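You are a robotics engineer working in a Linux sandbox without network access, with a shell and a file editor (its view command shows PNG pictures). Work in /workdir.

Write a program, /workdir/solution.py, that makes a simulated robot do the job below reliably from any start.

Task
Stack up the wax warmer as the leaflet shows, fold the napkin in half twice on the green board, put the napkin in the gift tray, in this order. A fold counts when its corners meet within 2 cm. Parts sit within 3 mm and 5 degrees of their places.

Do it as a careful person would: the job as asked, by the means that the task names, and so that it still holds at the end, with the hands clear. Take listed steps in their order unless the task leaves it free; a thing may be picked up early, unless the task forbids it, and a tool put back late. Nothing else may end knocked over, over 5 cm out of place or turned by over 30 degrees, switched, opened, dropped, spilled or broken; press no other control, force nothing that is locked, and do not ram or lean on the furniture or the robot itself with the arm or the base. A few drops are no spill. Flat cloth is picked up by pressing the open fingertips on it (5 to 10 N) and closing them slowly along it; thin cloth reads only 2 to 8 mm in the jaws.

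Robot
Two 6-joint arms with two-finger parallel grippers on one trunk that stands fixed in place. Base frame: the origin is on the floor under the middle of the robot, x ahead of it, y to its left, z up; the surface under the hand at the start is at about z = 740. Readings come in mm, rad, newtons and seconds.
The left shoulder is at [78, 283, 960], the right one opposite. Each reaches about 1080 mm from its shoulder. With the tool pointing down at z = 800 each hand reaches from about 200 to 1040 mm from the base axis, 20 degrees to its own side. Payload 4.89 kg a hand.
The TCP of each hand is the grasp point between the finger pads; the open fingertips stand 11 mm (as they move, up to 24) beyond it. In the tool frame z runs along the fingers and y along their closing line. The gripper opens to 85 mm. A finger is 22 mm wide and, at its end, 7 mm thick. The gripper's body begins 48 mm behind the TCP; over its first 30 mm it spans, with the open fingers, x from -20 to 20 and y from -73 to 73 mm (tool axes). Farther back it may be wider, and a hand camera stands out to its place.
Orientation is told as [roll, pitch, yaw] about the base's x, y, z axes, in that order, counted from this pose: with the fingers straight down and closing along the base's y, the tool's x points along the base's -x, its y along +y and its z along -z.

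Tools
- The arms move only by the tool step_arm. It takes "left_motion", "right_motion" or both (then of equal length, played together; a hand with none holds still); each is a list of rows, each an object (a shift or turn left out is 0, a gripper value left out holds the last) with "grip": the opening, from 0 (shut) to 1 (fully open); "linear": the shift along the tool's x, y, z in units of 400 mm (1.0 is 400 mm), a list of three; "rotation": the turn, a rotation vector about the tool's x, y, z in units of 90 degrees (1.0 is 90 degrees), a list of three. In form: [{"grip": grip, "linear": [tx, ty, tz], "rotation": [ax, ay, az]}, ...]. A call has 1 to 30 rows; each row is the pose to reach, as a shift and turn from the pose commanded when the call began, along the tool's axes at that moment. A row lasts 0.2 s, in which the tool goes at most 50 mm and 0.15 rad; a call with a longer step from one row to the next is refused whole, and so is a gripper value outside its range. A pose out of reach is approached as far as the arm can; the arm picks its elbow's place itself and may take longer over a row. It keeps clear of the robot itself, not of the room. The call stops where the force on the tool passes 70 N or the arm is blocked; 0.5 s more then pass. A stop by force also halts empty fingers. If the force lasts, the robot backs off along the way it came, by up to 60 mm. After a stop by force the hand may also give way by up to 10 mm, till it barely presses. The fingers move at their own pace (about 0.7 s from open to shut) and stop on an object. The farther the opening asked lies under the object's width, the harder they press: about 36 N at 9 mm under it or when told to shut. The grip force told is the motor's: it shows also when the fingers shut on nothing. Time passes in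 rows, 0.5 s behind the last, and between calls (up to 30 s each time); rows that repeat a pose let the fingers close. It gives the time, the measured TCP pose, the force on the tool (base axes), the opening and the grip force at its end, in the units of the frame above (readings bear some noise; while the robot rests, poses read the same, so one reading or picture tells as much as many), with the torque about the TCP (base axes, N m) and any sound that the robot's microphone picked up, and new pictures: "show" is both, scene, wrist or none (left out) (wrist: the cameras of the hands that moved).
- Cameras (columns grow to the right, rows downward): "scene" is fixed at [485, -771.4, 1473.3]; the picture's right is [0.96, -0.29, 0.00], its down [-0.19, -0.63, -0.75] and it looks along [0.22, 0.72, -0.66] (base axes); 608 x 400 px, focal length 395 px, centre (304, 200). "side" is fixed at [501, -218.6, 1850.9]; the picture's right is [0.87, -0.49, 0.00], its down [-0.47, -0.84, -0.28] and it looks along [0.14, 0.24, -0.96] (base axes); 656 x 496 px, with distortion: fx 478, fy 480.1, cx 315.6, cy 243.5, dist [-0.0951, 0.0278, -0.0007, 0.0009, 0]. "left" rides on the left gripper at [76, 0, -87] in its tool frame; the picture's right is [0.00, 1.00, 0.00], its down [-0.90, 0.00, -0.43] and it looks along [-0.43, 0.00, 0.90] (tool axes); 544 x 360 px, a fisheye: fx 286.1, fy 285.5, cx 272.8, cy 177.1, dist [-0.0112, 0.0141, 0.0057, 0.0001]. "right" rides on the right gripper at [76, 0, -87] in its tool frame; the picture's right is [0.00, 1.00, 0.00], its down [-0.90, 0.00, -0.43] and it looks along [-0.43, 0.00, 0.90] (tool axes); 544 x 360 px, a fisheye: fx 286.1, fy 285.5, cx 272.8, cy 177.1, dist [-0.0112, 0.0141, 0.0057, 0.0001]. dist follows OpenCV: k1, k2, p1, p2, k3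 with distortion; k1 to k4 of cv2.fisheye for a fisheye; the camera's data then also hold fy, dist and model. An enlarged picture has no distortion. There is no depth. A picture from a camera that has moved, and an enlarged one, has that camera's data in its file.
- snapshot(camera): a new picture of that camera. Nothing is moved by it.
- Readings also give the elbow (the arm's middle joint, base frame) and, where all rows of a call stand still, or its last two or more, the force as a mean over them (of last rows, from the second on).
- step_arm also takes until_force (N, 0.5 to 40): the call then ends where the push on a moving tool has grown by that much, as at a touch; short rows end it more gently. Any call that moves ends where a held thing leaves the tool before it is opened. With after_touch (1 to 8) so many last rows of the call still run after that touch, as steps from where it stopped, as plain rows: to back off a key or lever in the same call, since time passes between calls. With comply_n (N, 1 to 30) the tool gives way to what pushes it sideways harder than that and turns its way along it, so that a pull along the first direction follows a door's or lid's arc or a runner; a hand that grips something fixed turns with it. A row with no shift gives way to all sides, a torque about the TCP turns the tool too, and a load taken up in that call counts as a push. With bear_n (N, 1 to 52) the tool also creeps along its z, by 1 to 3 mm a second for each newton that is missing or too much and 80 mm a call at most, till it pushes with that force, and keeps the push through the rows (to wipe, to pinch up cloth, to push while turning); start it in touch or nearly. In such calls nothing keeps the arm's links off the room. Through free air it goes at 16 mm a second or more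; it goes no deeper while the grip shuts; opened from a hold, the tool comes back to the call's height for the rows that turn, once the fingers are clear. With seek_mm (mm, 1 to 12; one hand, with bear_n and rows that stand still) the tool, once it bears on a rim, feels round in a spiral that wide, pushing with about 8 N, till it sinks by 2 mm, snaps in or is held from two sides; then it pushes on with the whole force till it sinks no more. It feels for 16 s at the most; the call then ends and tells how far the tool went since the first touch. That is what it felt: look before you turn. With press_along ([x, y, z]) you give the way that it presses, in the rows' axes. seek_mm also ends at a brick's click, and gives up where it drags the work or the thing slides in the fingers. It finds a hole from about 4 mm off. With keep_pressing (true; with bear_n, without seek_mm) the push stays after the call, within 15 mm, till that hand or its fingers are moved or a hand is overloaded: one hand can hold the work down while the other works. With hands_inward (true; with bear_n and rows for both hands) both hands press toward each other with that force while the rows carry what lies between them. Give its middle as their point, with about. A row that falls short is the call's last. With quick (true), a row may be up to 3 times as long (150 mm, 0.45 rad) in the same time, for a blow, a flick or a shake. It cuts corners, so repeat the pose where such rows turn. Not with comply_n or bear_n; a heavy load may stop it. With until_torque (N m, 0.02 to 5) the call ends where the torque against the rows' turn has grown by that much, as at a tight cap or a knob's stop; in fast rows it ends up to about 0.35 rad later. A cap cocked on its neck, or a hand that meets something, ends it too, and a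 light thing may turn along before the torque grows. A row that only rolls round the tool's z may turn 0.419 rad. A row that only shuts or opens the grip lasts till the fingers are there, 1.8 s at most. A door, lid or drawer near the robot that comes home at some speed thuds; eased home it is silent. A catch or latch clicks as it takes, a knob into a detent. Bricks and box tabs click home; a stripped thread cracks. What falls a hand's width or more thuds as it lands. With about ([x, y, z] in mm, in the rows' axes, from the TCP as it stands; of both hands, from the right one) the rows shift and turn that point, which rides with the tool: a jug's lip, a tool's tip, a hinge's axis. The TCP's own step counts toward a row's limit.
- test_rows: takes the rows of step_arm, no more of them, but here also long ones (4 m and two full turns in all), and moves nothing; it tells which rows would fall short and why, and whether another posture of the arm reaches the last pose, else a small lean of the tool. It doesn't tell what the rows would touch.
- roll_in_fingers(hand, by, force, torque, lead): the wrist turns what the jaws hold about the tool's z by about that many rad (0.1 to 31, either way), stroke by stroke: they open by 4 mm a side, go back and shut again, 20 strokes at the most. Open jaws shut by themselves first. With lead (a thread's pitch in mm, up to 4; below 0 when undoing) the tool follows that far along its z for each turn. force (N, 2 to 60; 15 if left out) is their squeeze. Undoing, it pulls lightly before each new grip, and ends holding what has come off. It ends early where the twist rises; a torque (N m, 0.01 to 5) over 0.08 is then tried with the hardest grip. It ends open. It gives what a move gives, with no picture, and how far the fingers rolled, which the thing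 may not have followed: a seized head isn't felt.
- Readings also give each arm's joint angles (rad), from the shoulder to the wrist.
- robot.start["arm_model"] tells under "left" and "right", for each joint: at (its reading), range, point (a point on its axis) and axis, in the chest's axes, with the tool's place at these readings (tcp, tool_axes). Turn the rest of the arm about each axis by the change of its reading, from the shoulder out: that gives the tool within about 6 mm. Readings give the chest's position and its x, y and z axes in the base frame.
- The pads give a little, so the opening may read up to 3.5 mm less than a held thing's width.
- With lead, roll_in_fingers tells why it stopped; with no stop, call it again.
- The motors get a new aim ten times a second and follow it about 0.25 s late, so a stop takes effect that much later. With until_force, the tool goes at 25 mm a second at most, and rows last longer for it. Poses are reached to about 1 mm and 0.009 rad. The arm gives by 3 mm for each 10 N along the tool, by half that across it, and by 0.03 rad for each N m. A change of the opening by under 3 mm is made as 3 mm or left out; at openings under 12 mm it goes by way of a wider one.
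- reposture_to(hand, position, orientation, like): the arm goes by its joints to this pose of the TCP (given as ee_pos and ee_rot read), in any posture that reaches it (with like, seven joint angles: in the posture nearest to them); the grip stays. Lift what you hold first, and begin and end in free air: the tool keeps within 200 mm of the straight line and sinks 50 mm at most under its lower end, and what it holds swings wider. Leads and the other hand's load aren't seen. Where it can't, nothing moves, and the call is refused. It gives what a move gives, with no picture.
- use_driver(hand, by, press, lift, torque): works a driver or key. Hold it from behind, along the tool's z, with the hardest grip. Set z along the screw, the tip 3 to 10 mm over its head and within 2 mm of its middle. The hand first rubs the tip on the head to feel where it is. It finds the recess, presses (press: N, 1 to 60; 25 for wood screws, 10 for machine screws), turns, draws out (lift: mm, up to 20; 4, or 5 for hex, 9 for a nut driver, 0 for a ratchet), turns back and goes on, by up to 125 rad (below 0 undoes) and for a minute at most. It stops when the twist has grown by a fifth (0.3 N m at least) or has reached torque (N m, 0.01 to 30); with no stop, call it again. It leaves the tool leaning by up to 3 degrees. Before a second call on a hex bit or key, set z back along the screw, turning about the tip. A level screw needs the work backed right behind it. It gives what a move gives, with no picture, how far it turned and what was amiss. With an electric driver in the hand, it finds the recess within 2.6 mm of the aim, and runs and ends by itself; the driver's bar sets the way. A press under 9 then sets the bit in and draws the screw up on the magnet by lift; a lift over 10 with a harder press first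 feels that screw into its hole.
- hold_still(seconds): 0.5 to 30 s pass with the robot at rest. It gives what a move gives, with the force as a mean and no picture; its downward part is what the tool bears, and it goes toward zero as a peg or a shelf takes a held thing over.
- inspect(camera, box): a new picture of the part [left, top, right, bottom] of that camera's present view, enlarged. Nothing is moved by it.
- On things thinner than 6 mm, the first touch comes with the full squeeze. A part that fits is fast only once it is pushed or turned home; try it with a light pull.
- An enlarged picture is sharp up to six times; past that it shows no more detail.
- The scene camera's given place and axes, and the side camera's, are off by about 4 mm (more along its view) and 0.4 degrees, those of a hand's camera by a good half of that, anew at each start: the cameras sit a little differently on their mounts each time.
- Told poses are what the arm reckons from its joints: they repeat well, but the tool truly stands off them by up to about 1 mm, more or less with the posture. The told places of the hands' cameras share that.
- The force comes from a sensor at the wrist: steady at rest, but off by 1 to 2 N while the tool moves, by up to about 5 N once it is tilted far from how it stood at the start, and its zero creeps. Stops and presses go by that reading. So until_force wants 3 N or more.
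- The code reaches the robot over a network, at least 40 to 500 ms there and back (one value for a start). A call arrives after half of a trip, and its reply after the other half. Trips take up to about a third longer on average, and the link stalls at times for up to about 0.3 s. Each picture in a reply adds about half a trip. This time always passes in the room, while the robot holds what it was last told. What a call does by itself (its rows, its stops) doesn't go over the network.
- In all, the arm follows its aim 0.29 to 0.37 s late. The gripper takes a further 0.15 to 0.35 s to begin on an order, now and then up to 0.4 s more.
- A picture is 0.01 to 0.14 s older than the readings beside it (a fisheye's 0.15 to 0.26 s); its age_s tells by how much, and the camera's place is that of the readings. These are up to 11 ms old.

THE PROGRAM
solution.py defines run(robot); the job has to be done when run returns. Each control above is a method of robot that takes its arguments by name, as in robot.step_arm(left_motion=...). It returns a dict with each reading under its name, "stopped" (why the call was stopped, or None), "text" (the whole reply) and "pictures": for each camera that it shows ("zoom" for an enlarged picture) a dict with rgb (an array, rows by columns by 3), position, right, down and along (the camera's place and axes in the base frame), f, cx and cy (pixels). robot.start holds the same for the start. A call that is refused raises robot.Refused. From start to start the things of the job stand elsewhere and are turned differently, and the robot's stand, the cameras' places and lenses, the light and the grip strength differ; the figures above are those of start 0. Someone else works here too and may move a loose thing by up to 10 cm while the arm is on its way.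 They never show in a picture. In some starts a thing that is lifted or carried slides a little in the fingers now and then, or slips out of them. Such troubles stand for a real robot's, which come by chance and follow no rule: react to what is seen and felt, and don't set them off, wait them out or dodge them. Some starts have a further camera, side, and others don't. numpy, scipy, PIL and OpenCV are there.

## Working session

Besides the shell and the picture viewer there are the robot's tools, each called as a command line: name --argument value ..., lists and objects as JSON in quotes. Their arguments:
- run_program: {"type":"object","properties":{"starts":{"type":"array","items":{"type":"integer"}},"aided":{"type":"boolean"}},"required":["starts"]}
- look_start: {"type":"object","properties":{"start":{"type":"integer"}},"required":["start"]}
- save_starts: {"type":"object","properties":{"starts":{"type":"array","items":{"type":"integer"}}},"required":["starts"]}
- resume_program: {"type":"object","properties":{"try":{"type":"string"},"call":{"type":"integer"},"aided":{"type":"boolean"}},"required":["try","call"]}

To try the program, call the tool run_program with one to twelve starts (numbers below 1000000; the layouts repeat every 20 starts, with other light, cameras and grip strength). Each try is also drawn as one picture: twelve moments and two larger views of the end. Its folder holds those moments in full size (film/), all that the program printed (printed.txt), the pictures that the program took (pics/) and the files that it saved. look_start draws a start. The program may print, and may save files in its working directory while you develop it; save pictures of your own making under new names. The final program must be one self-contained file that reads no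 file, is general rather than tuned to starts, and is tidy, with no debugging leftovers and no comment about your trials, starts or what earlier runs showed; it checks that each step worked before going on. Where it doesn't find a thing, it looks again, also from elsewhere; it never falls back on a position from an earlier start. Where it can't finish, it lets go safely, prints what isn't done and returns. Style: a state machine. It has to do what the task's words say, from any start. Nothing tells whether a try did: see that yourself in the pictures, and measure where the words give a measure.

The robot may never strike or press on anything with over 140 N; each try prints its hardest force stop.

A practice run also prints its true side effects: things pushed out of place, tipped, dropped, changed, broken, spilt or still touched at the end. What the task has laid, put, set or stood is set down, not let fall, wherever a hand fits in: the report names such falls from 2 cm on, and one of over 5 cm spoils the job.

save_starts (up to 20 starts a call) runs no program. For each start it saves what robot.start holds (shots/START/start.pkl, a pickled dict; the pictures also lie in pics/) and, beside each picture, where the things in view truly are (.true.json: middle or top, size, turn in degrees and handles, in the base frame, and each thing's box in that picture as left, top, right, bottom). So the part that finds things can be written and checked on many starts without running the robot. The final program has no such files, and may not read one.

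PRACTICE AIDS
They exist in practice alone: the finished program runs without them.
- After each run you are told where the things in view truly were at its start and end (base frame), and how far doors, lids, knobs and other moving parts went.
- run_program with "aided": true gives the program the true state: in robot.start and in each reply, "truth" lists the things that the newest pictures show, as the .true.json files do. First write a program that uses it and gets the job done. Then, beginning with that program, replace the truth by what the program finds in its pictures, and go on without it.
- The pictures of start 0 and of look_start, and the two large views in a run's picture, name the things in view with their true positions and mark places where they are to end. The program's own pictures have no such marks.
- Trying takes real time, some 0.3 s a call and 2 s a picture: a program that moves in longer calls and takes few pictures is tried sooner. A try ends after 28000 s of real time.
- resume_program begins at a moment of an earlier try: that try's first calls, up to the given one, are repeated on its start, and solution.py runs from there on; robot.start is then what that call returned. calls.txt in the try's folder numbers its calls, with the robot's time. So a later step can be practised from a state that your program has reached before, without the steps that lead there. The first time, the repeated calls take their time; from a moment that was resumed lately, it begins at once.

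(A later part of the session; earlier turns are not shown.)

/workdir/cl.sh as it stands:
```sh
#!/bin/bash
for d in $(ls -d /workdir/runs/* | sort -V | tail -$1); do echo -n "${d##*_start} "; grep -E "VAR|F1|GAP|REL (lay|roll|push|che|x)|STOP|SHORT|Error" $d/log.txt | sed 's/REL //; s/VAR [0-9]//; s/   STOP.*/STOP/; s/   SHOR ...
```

```bash
cd /workdir && ./cl.sh 7
```

```text
960  {par: -1, ci: 15, ei: 20}|g1.9 1.9|F1 (-2,3)(-3,5)|g1.9 5.6|
965  {par: -1, ci: 15, ei: 20}|g4.0 2.0|F1 (-5,2)(-10,4)|g2.0 1.6|
971  {par: -1, ci: 15, ei: 20}|g2.0 2.0|F1 (1,3)(1,4)|g4.4 6.8|lay (6,3)(-10,-13)(-8,-2)=23|roll (7,8)(-3,-9)(-6,2)=20|g2.0|xgrip (6,8)(-3,-9)(-7,3)=19|g2.0|che (9,22)(4,4)(-3,19)=24|
982  {par: 1}|g2.1 2.1|SHORT|F1 (-7,2)(1,2)|g6.3 2.3|lay (-11,0)(9,-5)(4,-12)=21|roll (-11,-3)(6,-3)(1,-9)=17|g2.1|xgrip (-12,-2)(6,-3)(1,-10)=18|g2.1|che (-11,-2)(7,-2)(2,-7)=18|
984  {par: 1}|g1.9 1.9|F1 (-4,2)(-1,3)|g5.7 4.1|lay (-8,0)(7,-4)(-8,-19)=21|roll (-7,-1)(-2,0)(-18,-15)=23|g1.9|xgrip (-22,-13)(-3,0)(-18,-15)=26|g1.9|che (-44,-35)(-2,0)(-18,-14)=56|
987  {par: 1}|g2.0 2.0|SHORT|F1 (-5,2)(-1,2)|g1.7 5.0|lay (-7,-1)(13,-6)(5,-13)=21|roll (-6,-1)(1,-1)(-7,-7)=10|g2.3|xgrip (-8,-4)(1,1)(-7,-6)=11|g2.3|che (-9,-7)(2,16)(-4,10)=25|
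989  {par: 1}|g1.7 2.0|F1 (-26,1)(-10,2)|g3.7 4.8|lay (-18,-1)(14,1)(-15,-20)=36|roll (-16,-3)(7,4)(-23,-17)=37|g1.7|xgrip (-18,-3)(7,4)(-24,-16)=37|g1.7|che (-49,-27)(6,2)(-28,-13)=62|
```

```bash
cd /workdir; ls; wc -l src/*.py dev.py exp3.py exp2.py; cat solution.py; cat src/a_base.py src/b_view.py
```

```text
__pycache__
base.py
cl.sh
cloth.py
counter.txt
dat.py
dev.py
exp1.py
exp2.py
exp3.py
last.sh
lg.sh
lib.py
log.txt
mont.py
mounts.pkl
pics
runs
s1.py
shots
sim.py
sm.sh
solution.py
src
st.sh
start0
t1.py
t10.py
t11.py
t12.py
t13.py
t14.py
t15.py
t16.py
t17.py
t2.py
t3.py
t4.py
t5.py
t6.py
t7.py
t8.py
t9.py
tr.py
v0.py
view
  148 src/a_base.py
   99 src/b_view.py
   91 src/c_parts.py
   71 src/d_flat.py
  110 src/e_rig.py
  336 src/f_job.py
  238 src/g_cloth.py
  115 dev.py
   81 exp3.py
   84 exp2.py
 1373 total
import glob
exec(''.join(open(f).read() for f in sorted(glob.glob('/workdir/src/*.py'))))
exec(open('/workdir/dev.py').read())
VARIANTS=[dict(par=-1,ci=15,ei=20),dict(par=1)]
exec(open('/workdir/exp3.py').read())
cloth_only()
"""Stack the wax warmer, fold the napkin twice on the board and lay it in the gift tray.

Lengths are in mm, angles in degrees, and places in the robot's base frame.
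"""
import itertools
import math
from collections import Counter
from dataclasses import dataclass

import cv2
import numpy as np
from scipy.ndimage import maximum_filter1d
from scipy.optimize import least_squares
from scipy.spatial.transform import Rotation

STEPS = ['stack the wax warmer', 'fold the napkin twice', 'put the napkin in the gift tray']

AHEAD, LEFT, UP = np.eye(3)
HANDS = ('left', 'right')
SIDE = {'left': 1, 'right': -1}
SHOULDER = {hand: np.array([60., 420. * SIDE[hand], 960.]) for hand in HANDS}   # where the upper arm swings
TABLE = 740.0                     # nominal height; the true one is felt
WIDE = 85.0                       # full opening of a gripper


@dataclass(frozen=True)
class Part:
    """A round part of the warmer. Heights count from its underside."""
    name: str
    radius: float
    height: float
    seat: float                   # its underside over the table, once it is stacked
    width: float                  # where the jaws take it
    hold: float                   # height of the fingertips in that grasp
    rims: tuple                   # edges that show from above as (radius, height), plainest first
    skirts: tuple                 # edges that show only on the camera's side
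    face: tuple                   # band that shows its colour: inner radius, outer radius
    colour: tuple                 # against the table, see View.colours


FOOT = Part('foot', 46, 20, 0, 92, 0, ((46, 19), (29.5, 19)), (), (0, 42), (.31, -.23, -.95))
CUP = Part('tealight cup', 21.5, 18, 9, 43, 12, ((21.5, 18),), ((21.25, 0),), (0, 19), (.32, -1.08, -1.0))
TEALIGHT = Part('tealight', 19, 32, 13, 38, 16, ((19, 24),), ((19, 1),), (4, 16), (-.02, .02, .27))
SLEEVE = Part('sleeve', 29, 70, 14, 58, 42, ((29, 69), (25, 69)), ((29, 1),), (24, 28), (-.31, .06, -.5))
COLLAR = Part('collar', 29, 19, 77, 58, 9, ((29, 18), (25, 18)), ((29, 6.5),), (22, 28), (.35, -.30, -.7))
DISH = Part('dish', 29, 20, 89, 58, 10, ((29, 19), (26, 20)), ((29, 6),), (0, 27), (0, .03, .14))
TART = Part('wax tart', 17, 16, 101, 34, 9, ((16.6, 15),), ((14, 0),), (0, 14), (.45, .21, -.05))
DOME = Part('dome', 32, 41, 102, 17.5, 26, ((31.75, 8.5), (9, 38)), ((31.75, 0),), (0, 27), (-.44, .08, -.47))
STACK = (FOOT, CUP, TEALIGHT, SLEEVE, COLLAR, DISH, TART, DOME)
PLAINEST_FIRST = (FOOT, DOME, SLEEVE, TART, CUP, COLLAR, TEALIGHT, DISH)

NAPKIN_COLOUR = (.13, .29, -.15)
BOARD_COLOUR = (-.27, -.15, -.58)
TRAY_COLOUR = (.17, -.29, -.07)


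class GiveUp(Exception):
    """The job cannot be carried on."""


# ---------------------------------------------------------------- geometry

def length(v):
    return float(np.linalg.norm(v))


def unit(v):
    return np.asarray(v, float) / length(v)


def at(xy, z):
    return np.array([xy[0], xy[1], z], float)


def apart(a, b):
    """Distance as seen from above."""
    return math.hypot(a[0] - b[0], a[1] - b[1])


def resample(points, marks, count):
    """So many points on a line through others, evenly spaced by the marks of these."""
    return np.array([np.interp(np.linspace(0, marks[-1], count), marks, column) for column in np.transpose(points)]).T


def turn(axis, degrees):
    return Rotation.from_rotvec(unit(axis) * math.radians(degrees)).as_matrix()


def tool_axes(roll_pitch_yaw):
    return Rotation.from_euler('xyz', roll_pitch_yaw).as_matrix() @ np.diag([-1., 1., -1.])


def down(yaw=0., lean=0.):
    """Tool axes with the fingers down; with lean they point that much forward."""
    return tool_axes(np.radians([0, -lean, yaw]))


def heading(direction):
    return math.degrees(math.atan2(direction[1], direction[0]))


def tip_length(gap):
    """How far the fingertips stand beyond the TCP."""
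    return float(np.interp(gap, [0, 17, 33, 42, 58, 70, 85], [24, 24, 23, 22, 19.5, 16.5, 11]))


def tips_at(point, axes, gap=0.):
    """The TCP that has the fingertips over a point, their lowest edge at its height."""
    edge = 11 * abs(axes[2, 0]) + (7 + gap / 2) * abs(axes[2, 1])
    return point - axes[:, 2] * tip_length(gap) + UP * edge


def in_reach(hand, point, axes):
    """Whether upper arm and forearm span the way to the wrist, with some to spare."""
    wrist = point - axes[:, 2] * 242 - SHOULDER[hand]
    bearing = math.atan2(wrist[1], wrist[0]) + math.asin(SIDE[hand] * 134 / max(134, length(wrist[:2])))
    across = np.array([-math.sin(bearing), math.cos(bearing), 0])
    return length(wrist - across * (wrist @ across) - 100 * unit(np.cross(axes[:, 2], across))) < 803


def leaned_to_reach(hand, point, axes):
    """The axes, with the fingers leaning away from the shoulder as far as it takes to get there."""
    hinge = np.cross(point - SHOULDER[hand], UP)
    choices = [turn(hinge, lean) @ axes for lean in range(0, 45, 5)]
    return next((choice for choice in choices if in_reach(hand, point, choice)), choices[-1])


def hand_points(gap):
    """Outermost points of fingers, links and camera, in the tool's axes."""
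    tip, half = tip_length(gap), gap / 2
    outline = [(11, half, tip), (11, half + 7, tip), (0, half + 7, tip), (11, half + 12, tip - 20),
               (13, half + 20, tip - 36), (15, half + 28, -25), (20, 73, -48), (20, 30, -48)]
    points = [(i * x, j * y, z) for x, y, z in outline for i in (-1, 1) for j in (-1, 1)]
    return np.array(points + list(itertools.product((45, 70, 98), (-24, 0, 24), (-66,))))


def clearance(points, obstacles):
    """Least distance of points from upright cylinders, each given as (place, radius, top)."""
    return min((np.maximum(np.linalg.norm((points - place)[:, :2], axis=1) - radius, points[:, 2] - top).min()
                for place, radius, top in obstacles), default=math.inf)


def lift_needed(points, obstacles):
    """For each set of points, how far it has to rise to pass well clear of such cylinders."""
    return np.max([np.where(np.linalg.norm((points - place)[..., :2], axis=-1) < radius + 12,
                            top + 12 - points[..., 2], 0).max(-1) for place, radius, top in obstacles], axis=0)


# ---------------------------------------------------------------- pictures

class Camera:
    """What is learnt about a hand's camera while the job runs."""

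    def __init__(self):
        self.mount = np.zeros(6)
        self.table_colour = np.zeros(3)

    def learn_table(self, views, patch):
        """Take the colour of the bare table from points that mostly lie on it."""
        self.table_colour = np.zeros(3)
        seen = np.vstack([colours[shows] for colours, shows in (view.colours(patch) for view in views)])
        if not len(seen):
            raise GiveUp('the table does not show in the pictures')
        guess = np.median(seen[seen[:, 2] >= np.percentile(seen[:, 2], 40)], axis=0)
        for _ in range(4):
            guess = np.average(seen, axis=0, weights=likeness(seen, guess, (.06, .06, .3)) + 1e-9)
        self.table_colour = guess


class View:
    """A picture from a hand's camera, with the pose of that hand."""

    def __init__(self, picture, tcp, tool, gap, camera):
        self.picture, self.tcp, self.tool, self.gap, self.camera = picture, tcp, tool, gap, camera
        self.focal = np.array([picture['f'], picture.get('fy', picture['f'])])
        self.middle = np.array([picture['cx'], picture['cy']])
        self.fisheye = picture['dist'] if picture.get('model') == 'fisheye' else None
        self.remount(camera.mount)
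        self.free = self._beside_fingers()
        self._slopes = {}

    def remount(self, mount):
        """Correct the camera's told place by a shift and a turn in the tool's axes."""
        told = np.array([self.picture[key] for key in ('right', 'down', 'along')]).T
        self.eye = np.array(self.picture['position']) + self.tool @ mount[:3]
        self.axes = Rotation.from_rotvec(self.tool @ mount[3:]).as_matrix() @ told

    def project(self, points):
        d = (np.asarray(points) - self.eye) @ self.axes
        if self.fisheye is None:
            return self.middle + self.focal * d[..., :2] / np.maximum(d[..., 2:], 1e-3)
        r = np.hypot(d[..., 0], d[..., 1]) + 1e-9
        angle = np.arctan2(r, d[..., 2])
        bend = np.polyval([*self.fisheye[3::-1], 1], np.minimum(angle, 1.4) ** 2)
        return self.middle + self.focal * d[..., :2] * (angle * bend / r)[..., None]

    def _beside_fingers(self):
        free = np.ones(self.picture['rgb'].shape[:2], np.uint8)
        tip, half = tip_length(self.gap), self.gap / 2
        pad = [(13, half - 2, tip + 2), (13, half + 9, tip + 2), (13, half - 2, tip - 38), (14, half + 18, tip - 36)]
        links = [(16, half, tip - 36), (17, half + 24, tip - 36), (21, 8, -48), (21, 75, -48)]
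        for side, piece in itertools.product((-1, 1), (pad, links)):
            corners = np.array([(s * x, side * y, z) for x, y, z in piece for s in (-1, 1)])
            pixels = np.clip(self.project(self.tcp + corners @ self.tool.T), -9999, 9999)
            cv2.fillConvexPoly(free, cv2.convexHull(pixels.astype(np.int32)), 0)
        free[:2] = free[-2:] = free[:, :2] = free[:, -2:] = 0
        return free

    @staticmethod
    def sample(image, pixels):
        grid = pixels.reshape(-1, pixels.shape[-2], 2).astype(np.float32)
        values = cv2.remap(image, grid, None, cv2.INTER_LINEAR)
        return values.reshape(pixels.shape[:-1] + image.shape[2:])

    def colours(self, points):
        """Colours against the table's (log of red/green, blue/green, brightness), and which points show."""
        pixels = self.project(points)
        red, green, blue = np.moveaxis(np.log(self.sample(self.picture['rgb'], pixels) + np.float32(8)), -1, 0)
        colours = np.stack([red - green, blue - green, (red + green + blue) / 3], -1)
        return colours - np.float32(self.camera.table_colour), self.sample(self.free, pixels) > 0

    def edges(self, points, tangents, blur):
        """How plainly (0 to 1) an edge runs along each tangent, and which points show."""
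        if blur not in self._slopes:
            smooth = cv2.GaussianBlur(np.log(self.picture['rgb'].astype(np.float32) + 20), (0, 0), blur)
            self._slopes[blur] = [cv2.Sobel(smooth, -1, i, 1 - i, scale=blur / 8) for i in (1, 0)]
        pixels = self.project(points)
        t = self.project(points + tangents * .5) - pixels
        t /= np.linalg.norm(t, axis=-1, keepdims=True) + 1e-9
        du, dv = (self.sample(slope, pixels) for slope in self._slopes[blur])
        across = np.linalg.norm(du * t[..., 1:] - dv * t[..., :1], axis=-1)
        along = np.linalg.norm(du * t[..., :1] + dv * t[..., 1:], axis=-1)
        strength = np.maximum(across - along, 0)
        shows = self.sample(self.free, pixels) > 0
        return shows * strength / (strength + .03), shows


def plane(centre, half_x, half_y, step):
    """A level grid of points round a centre."""
    x, y = (np.arange(-half, half + 1e-6, step) for half in (half_x, half_y))
    return centre + x[:, None, None] * AHEAD + y[:, None] * LEFT


def likeness(colours, wanted, spread=(.15, .2, .45)):
    return np.exp(-.5 * (((colours - wanted) / spread) ** 2).sum(-1)).astype(np.float32)
```

```bash
cd /workdir; cat src/d_flat.py src/e_rig.py
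```

```text
# ---------------------------------------------------------------- finding board, napkin and tray

class Outline:
    """A flat, roughly rectangular thing. Its axes are the ones nearest to ahead and left."""

    def __init__(self, points):
        self.points = points
        angle = cv2.minAreaRect(points[:, :2].astype(np.float32))[2]
        self.yaw = (angle + 45) % 90 - 45
        self.ahead, self.left = (turn(UP, self.yaw) @ axis for axis in (AHEAD, LEFT))
        spans = points @ np.array([self.ahead, self.left]).T
        self.size = np.ptp(spans, axis=0)
        middle = spans.min(0) + self.size / 2
        self.centre = self.ahead * middle[0] + self.left * middle[1] + UP * points[0, 2]

    def corner(self, ahead, left):
        return self.points[(self.points @ (self.ahead * ahead + self.left * left)).argmax()]

    def edge(self, start, direction, lanes=(0,)):
        """How far the outline lies from a point along a direction: the mean over lanes to its sides."""
        along, aside = (self.points - start) @ direction, (self.points - start) @ np.cross(UP, direction)
        off = [np.abs(aside - lane) for lane in lanes]
        return float(np.mean([along[d <= max(2, d.min())].max() for d in off]))

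    def overhang(self, inner):
        """How far another outline sticks out over this one's rectangle."""
        spans = np.abs((inner.points - self.centre) @ np.array([self.ahead, self.left]).T)
        return float((spans - self.size / 2).max())


class FlatMap:
    """Views laid over each other as seen from above, each spot sorted by its colour."""
    KINDS = {'pale': (0, 0, 0), 'napkin': NAPKIN_COLOUR, 'board': BOARD_COLOUR, 'tray': TRAY_COLOUR}

    def __init__(self, views, centre, half, step=1.):
        self.grid, self.step = plane(centre, half, half, step), step
        seen = [view.colours(self.grid) for view in views]
        count = sum(shows.astype(np.float32) for _, shows in seen)
        colours = sum(colours * shows[..., None] for colours, shows in seen) / np.maximum(count, 1)[..., None]
        colours = cv2.GaussianBlur(colours, (0, 0), 1)
        scores = np.array([likeness(colours, colour, (.12, .12, .6)) for colour in self.KINDS.values()])
        known = (count > 0) & (scores.max(0) > .02)
        pale = (scores.argmax(0) == 0).astype(np.uint8)
        scores[0] *= cv2.morphologyEx(pale, cv2.MORPH_OPEN, self.brush(4))     # two colours blur into a pale seam
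        self.kind = np.where(known, scores.argmax(0), -1)

    def brush(self, width):
        return np.ones((int(width / self.step) | 1,) * 2, np.uint8)

    def mask(self, kind):
        return (self.kind == list(self.KINDS).index(kind)).astype(np.uint8)

    def outline(self, *kinds, least=90.):
        """The largest patch of these kinds, with stripes bridged, if it is no smaller than least squared."""
        mask = cv2.morphologyEx(sum(self.mask(kind) for kind in kinds), cv2.MORPH_OPEN, self.brush(5))
        mask = cv2.morphologyEx(mask, cv2.MORPH_CLOSE, self.brush(17))
        rim = max(cv2.findContours(mask, cv2.RETR_EXTERNAL, cv2.CHAIN_APPROX_NONE)[0], key=cv2.contourArea,
                  default=None)
        if rim is None or cv2.contourArea(rim) * self.step ** 2 < least ** 2:
            return None
        return Outline(self.grid[rim[:, 0, 1], rim[:, 0, 0]])

    def onto_stripe(self, point, across):
        """The point, shifted across onto the napkin's stripe if one runs close by."""
        offsets = self.grid[self.mask('napkin') == 0] - point
        near = (np.abs(offsets @ across) < 22) & (np.abs(offsets @ np.cross(UP, across)) < 4)
        if near.sum() * self.step ** 2 < 20:
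            return point
        return point + across * np.median(offsets[near] @ across)


# ---------------------------------------------------------------- the robot

class Rig:
    """Moves and pictures in the base frame. A pose is (TCP, tool axes, opening or None to keep it)."""

    def __init__(self, robot):
        self.robot = robot
        self.readings = dict(robot.start)
        self.cameras = {hand: Camera() for hand in HANDS}
        self.wide = {}                # the last whole picture of each hand's camera

    def call(self, tool, **arguments):
        reply = getattr(self.robot, tool)(**arguments)
        self.readings.update(reply)
        return reply

    def tcp(self, hand):
        return np.array(self.readings[hand + '_ee_pos'], float)

    def axes(self, hand):
        return tool_axes(self.readings[hand + '_ee_rot'])

    def gap(self, hand):
        return self.readings[hand + '_finger_gap']

    def push(self, hand):
        return self.readings[hand + '_wrist_force'][2]

    def row(self, hand, tcp, axes, gap):
        now = self.axes(hand)
        row = {'linear': (now.T @ (tcp - self.tcp(hand)) / 400).tolist(),
               'rotation': (Rotation.from_matrix(now.T @ axes).as_rotvec() / (math.pi / 2)).tolist()}
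        if gap is not None:
            row['grip'] = float(np.clip(gap / WIDE, 0, 1))
        return row

    def follow(self, ways, **options):
        """Run each hand through its poses. Tells why they did not get to the end, or None."""
        for first in range(0, len(next(iter(ways.values()))), 30):
            pieces = {hand: way[first:first + 30] for hand, way in ways.items()}
            rows = {hand + '_motion': [self.row(hand, *pose) for pose in piece] for hand, piece in pieces.items()}
            stopped = self.call('step_arm', **rows, **options)['stopped']
            if stopped:
                return stopped
            if any(length(self.tcp(hand) - piece[-1][0]) > 8 for hand, piece in pieces.items()):
                return 'a hand fell short of its goal'
        return None

    def move(self, goals, step=40., dwell=0, **options):
        """Take each hand straight to its pose. Tells why they did not get there, or None."""
        turns = {hand: Rotation.from_matrix(axes @ self.axes(hand).T).as_rotvec()
                 for hand, (_, axes, _) in goals.items()}
        count = max(1, *(math.ceil(max(length(goals[hand][0] - self.tcp(hand)) / step, length(turns[hand]) / .12))
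                         for hand in goals))
        shares = [min(1, i / count) for i in range(1, count + dwell + 1)]
        return self.follow({hand: [(self.tcp(hand) + (tcp - self.tcp(hand)) * share,
                                    Rotation.from_rotvec(turns[hand] * share).as_matrix() @ self.axes(hand), gap)
                                   for share in shares] for hand, (tcp, _, gap) in goals.items()}, **options)

    def go(self, goals, **options):
        """A move through free air, which has to get there."""
        if self.move(goals, **options):
            trouble = self.move(goals, **options)
            if trouble:
                raise GiveUp(trouble)

    def shift(self, hands, offset, **options):
        return self.move({hand: (self.tcp(hand) + offset, self.axes(hand), None) for hand in hands}, **options)

    def travel(self, goals, level):
        """Rise to a level, cross over and come down to the poses."""
        low = [hand for hand in goals if self.tcp(hand)[2] < level - 5]
        if low:
            self.go({hand: (at(self.tcp(hand), level), self.axes(hand), None) for hand in low}, step=30)
        self.go({hand: (at(tcp, max(tcp[2], level)), axes, gap) for hand, (tcp, axes, gap) in goals.items()})
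        if any(tcp[2] < level - 1 for tcp, _, _ in goals.values()):
            self.go(goals, step=25)

    def grip(self, hands, gap, rows=5):
        self.call('step_arm', **{hand + '_motion': [{'grip': float(np.clip(gap / WIDE, 0, 1))}] * rows
                                 for hand in hands})

    def settle(self):
        self.call('hold_still', seconds=.5)

    def view(self, hand, picture):
        return View(picture, self.tcp(hand), self.axes(hand), self.gap(hand), self.cameras[hand])

    def look(self, hand):
        self.settle()
        self.wide[hand] = self.view(hand, self.call('snapshot', camera=hand)['pictures'][hand])
        return self.wide[hand]

    def zoom(self, hand, point, radius):
        """An enlarged picture of the surroundings of a point."""
        self.settle()
        wide, lens = self.wide[hand], self.wide[hand].picture
        point = wide.tcp + wide.tool @ self.axes(hand).T @ (point - self.tcp(hand))
        middle, half = wide.project(point), lens['f'] * radius / length(point - wide.eye)
        size = lens['rgb'].shape[1::-1]
        box = np.r_[np.clip(middle - half, 0, np.subtract(size, 40)), np.clip(middle + half, 40, size)]
        return self.view(hand, self.call('inspect', camera=hand, box=[int(x) for x in box])['pictures']['zoom'])

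    def feel(self, hand, depth):
        """Sink until something is touched. Gives the height of the shut fingertips there, or None."""
        touched = self.shift([hand], -UP * depth, step=5, until_force=4)
        self.settle()
        return self.tcp(hand)[2] - tip_length(0) if touched else None
```

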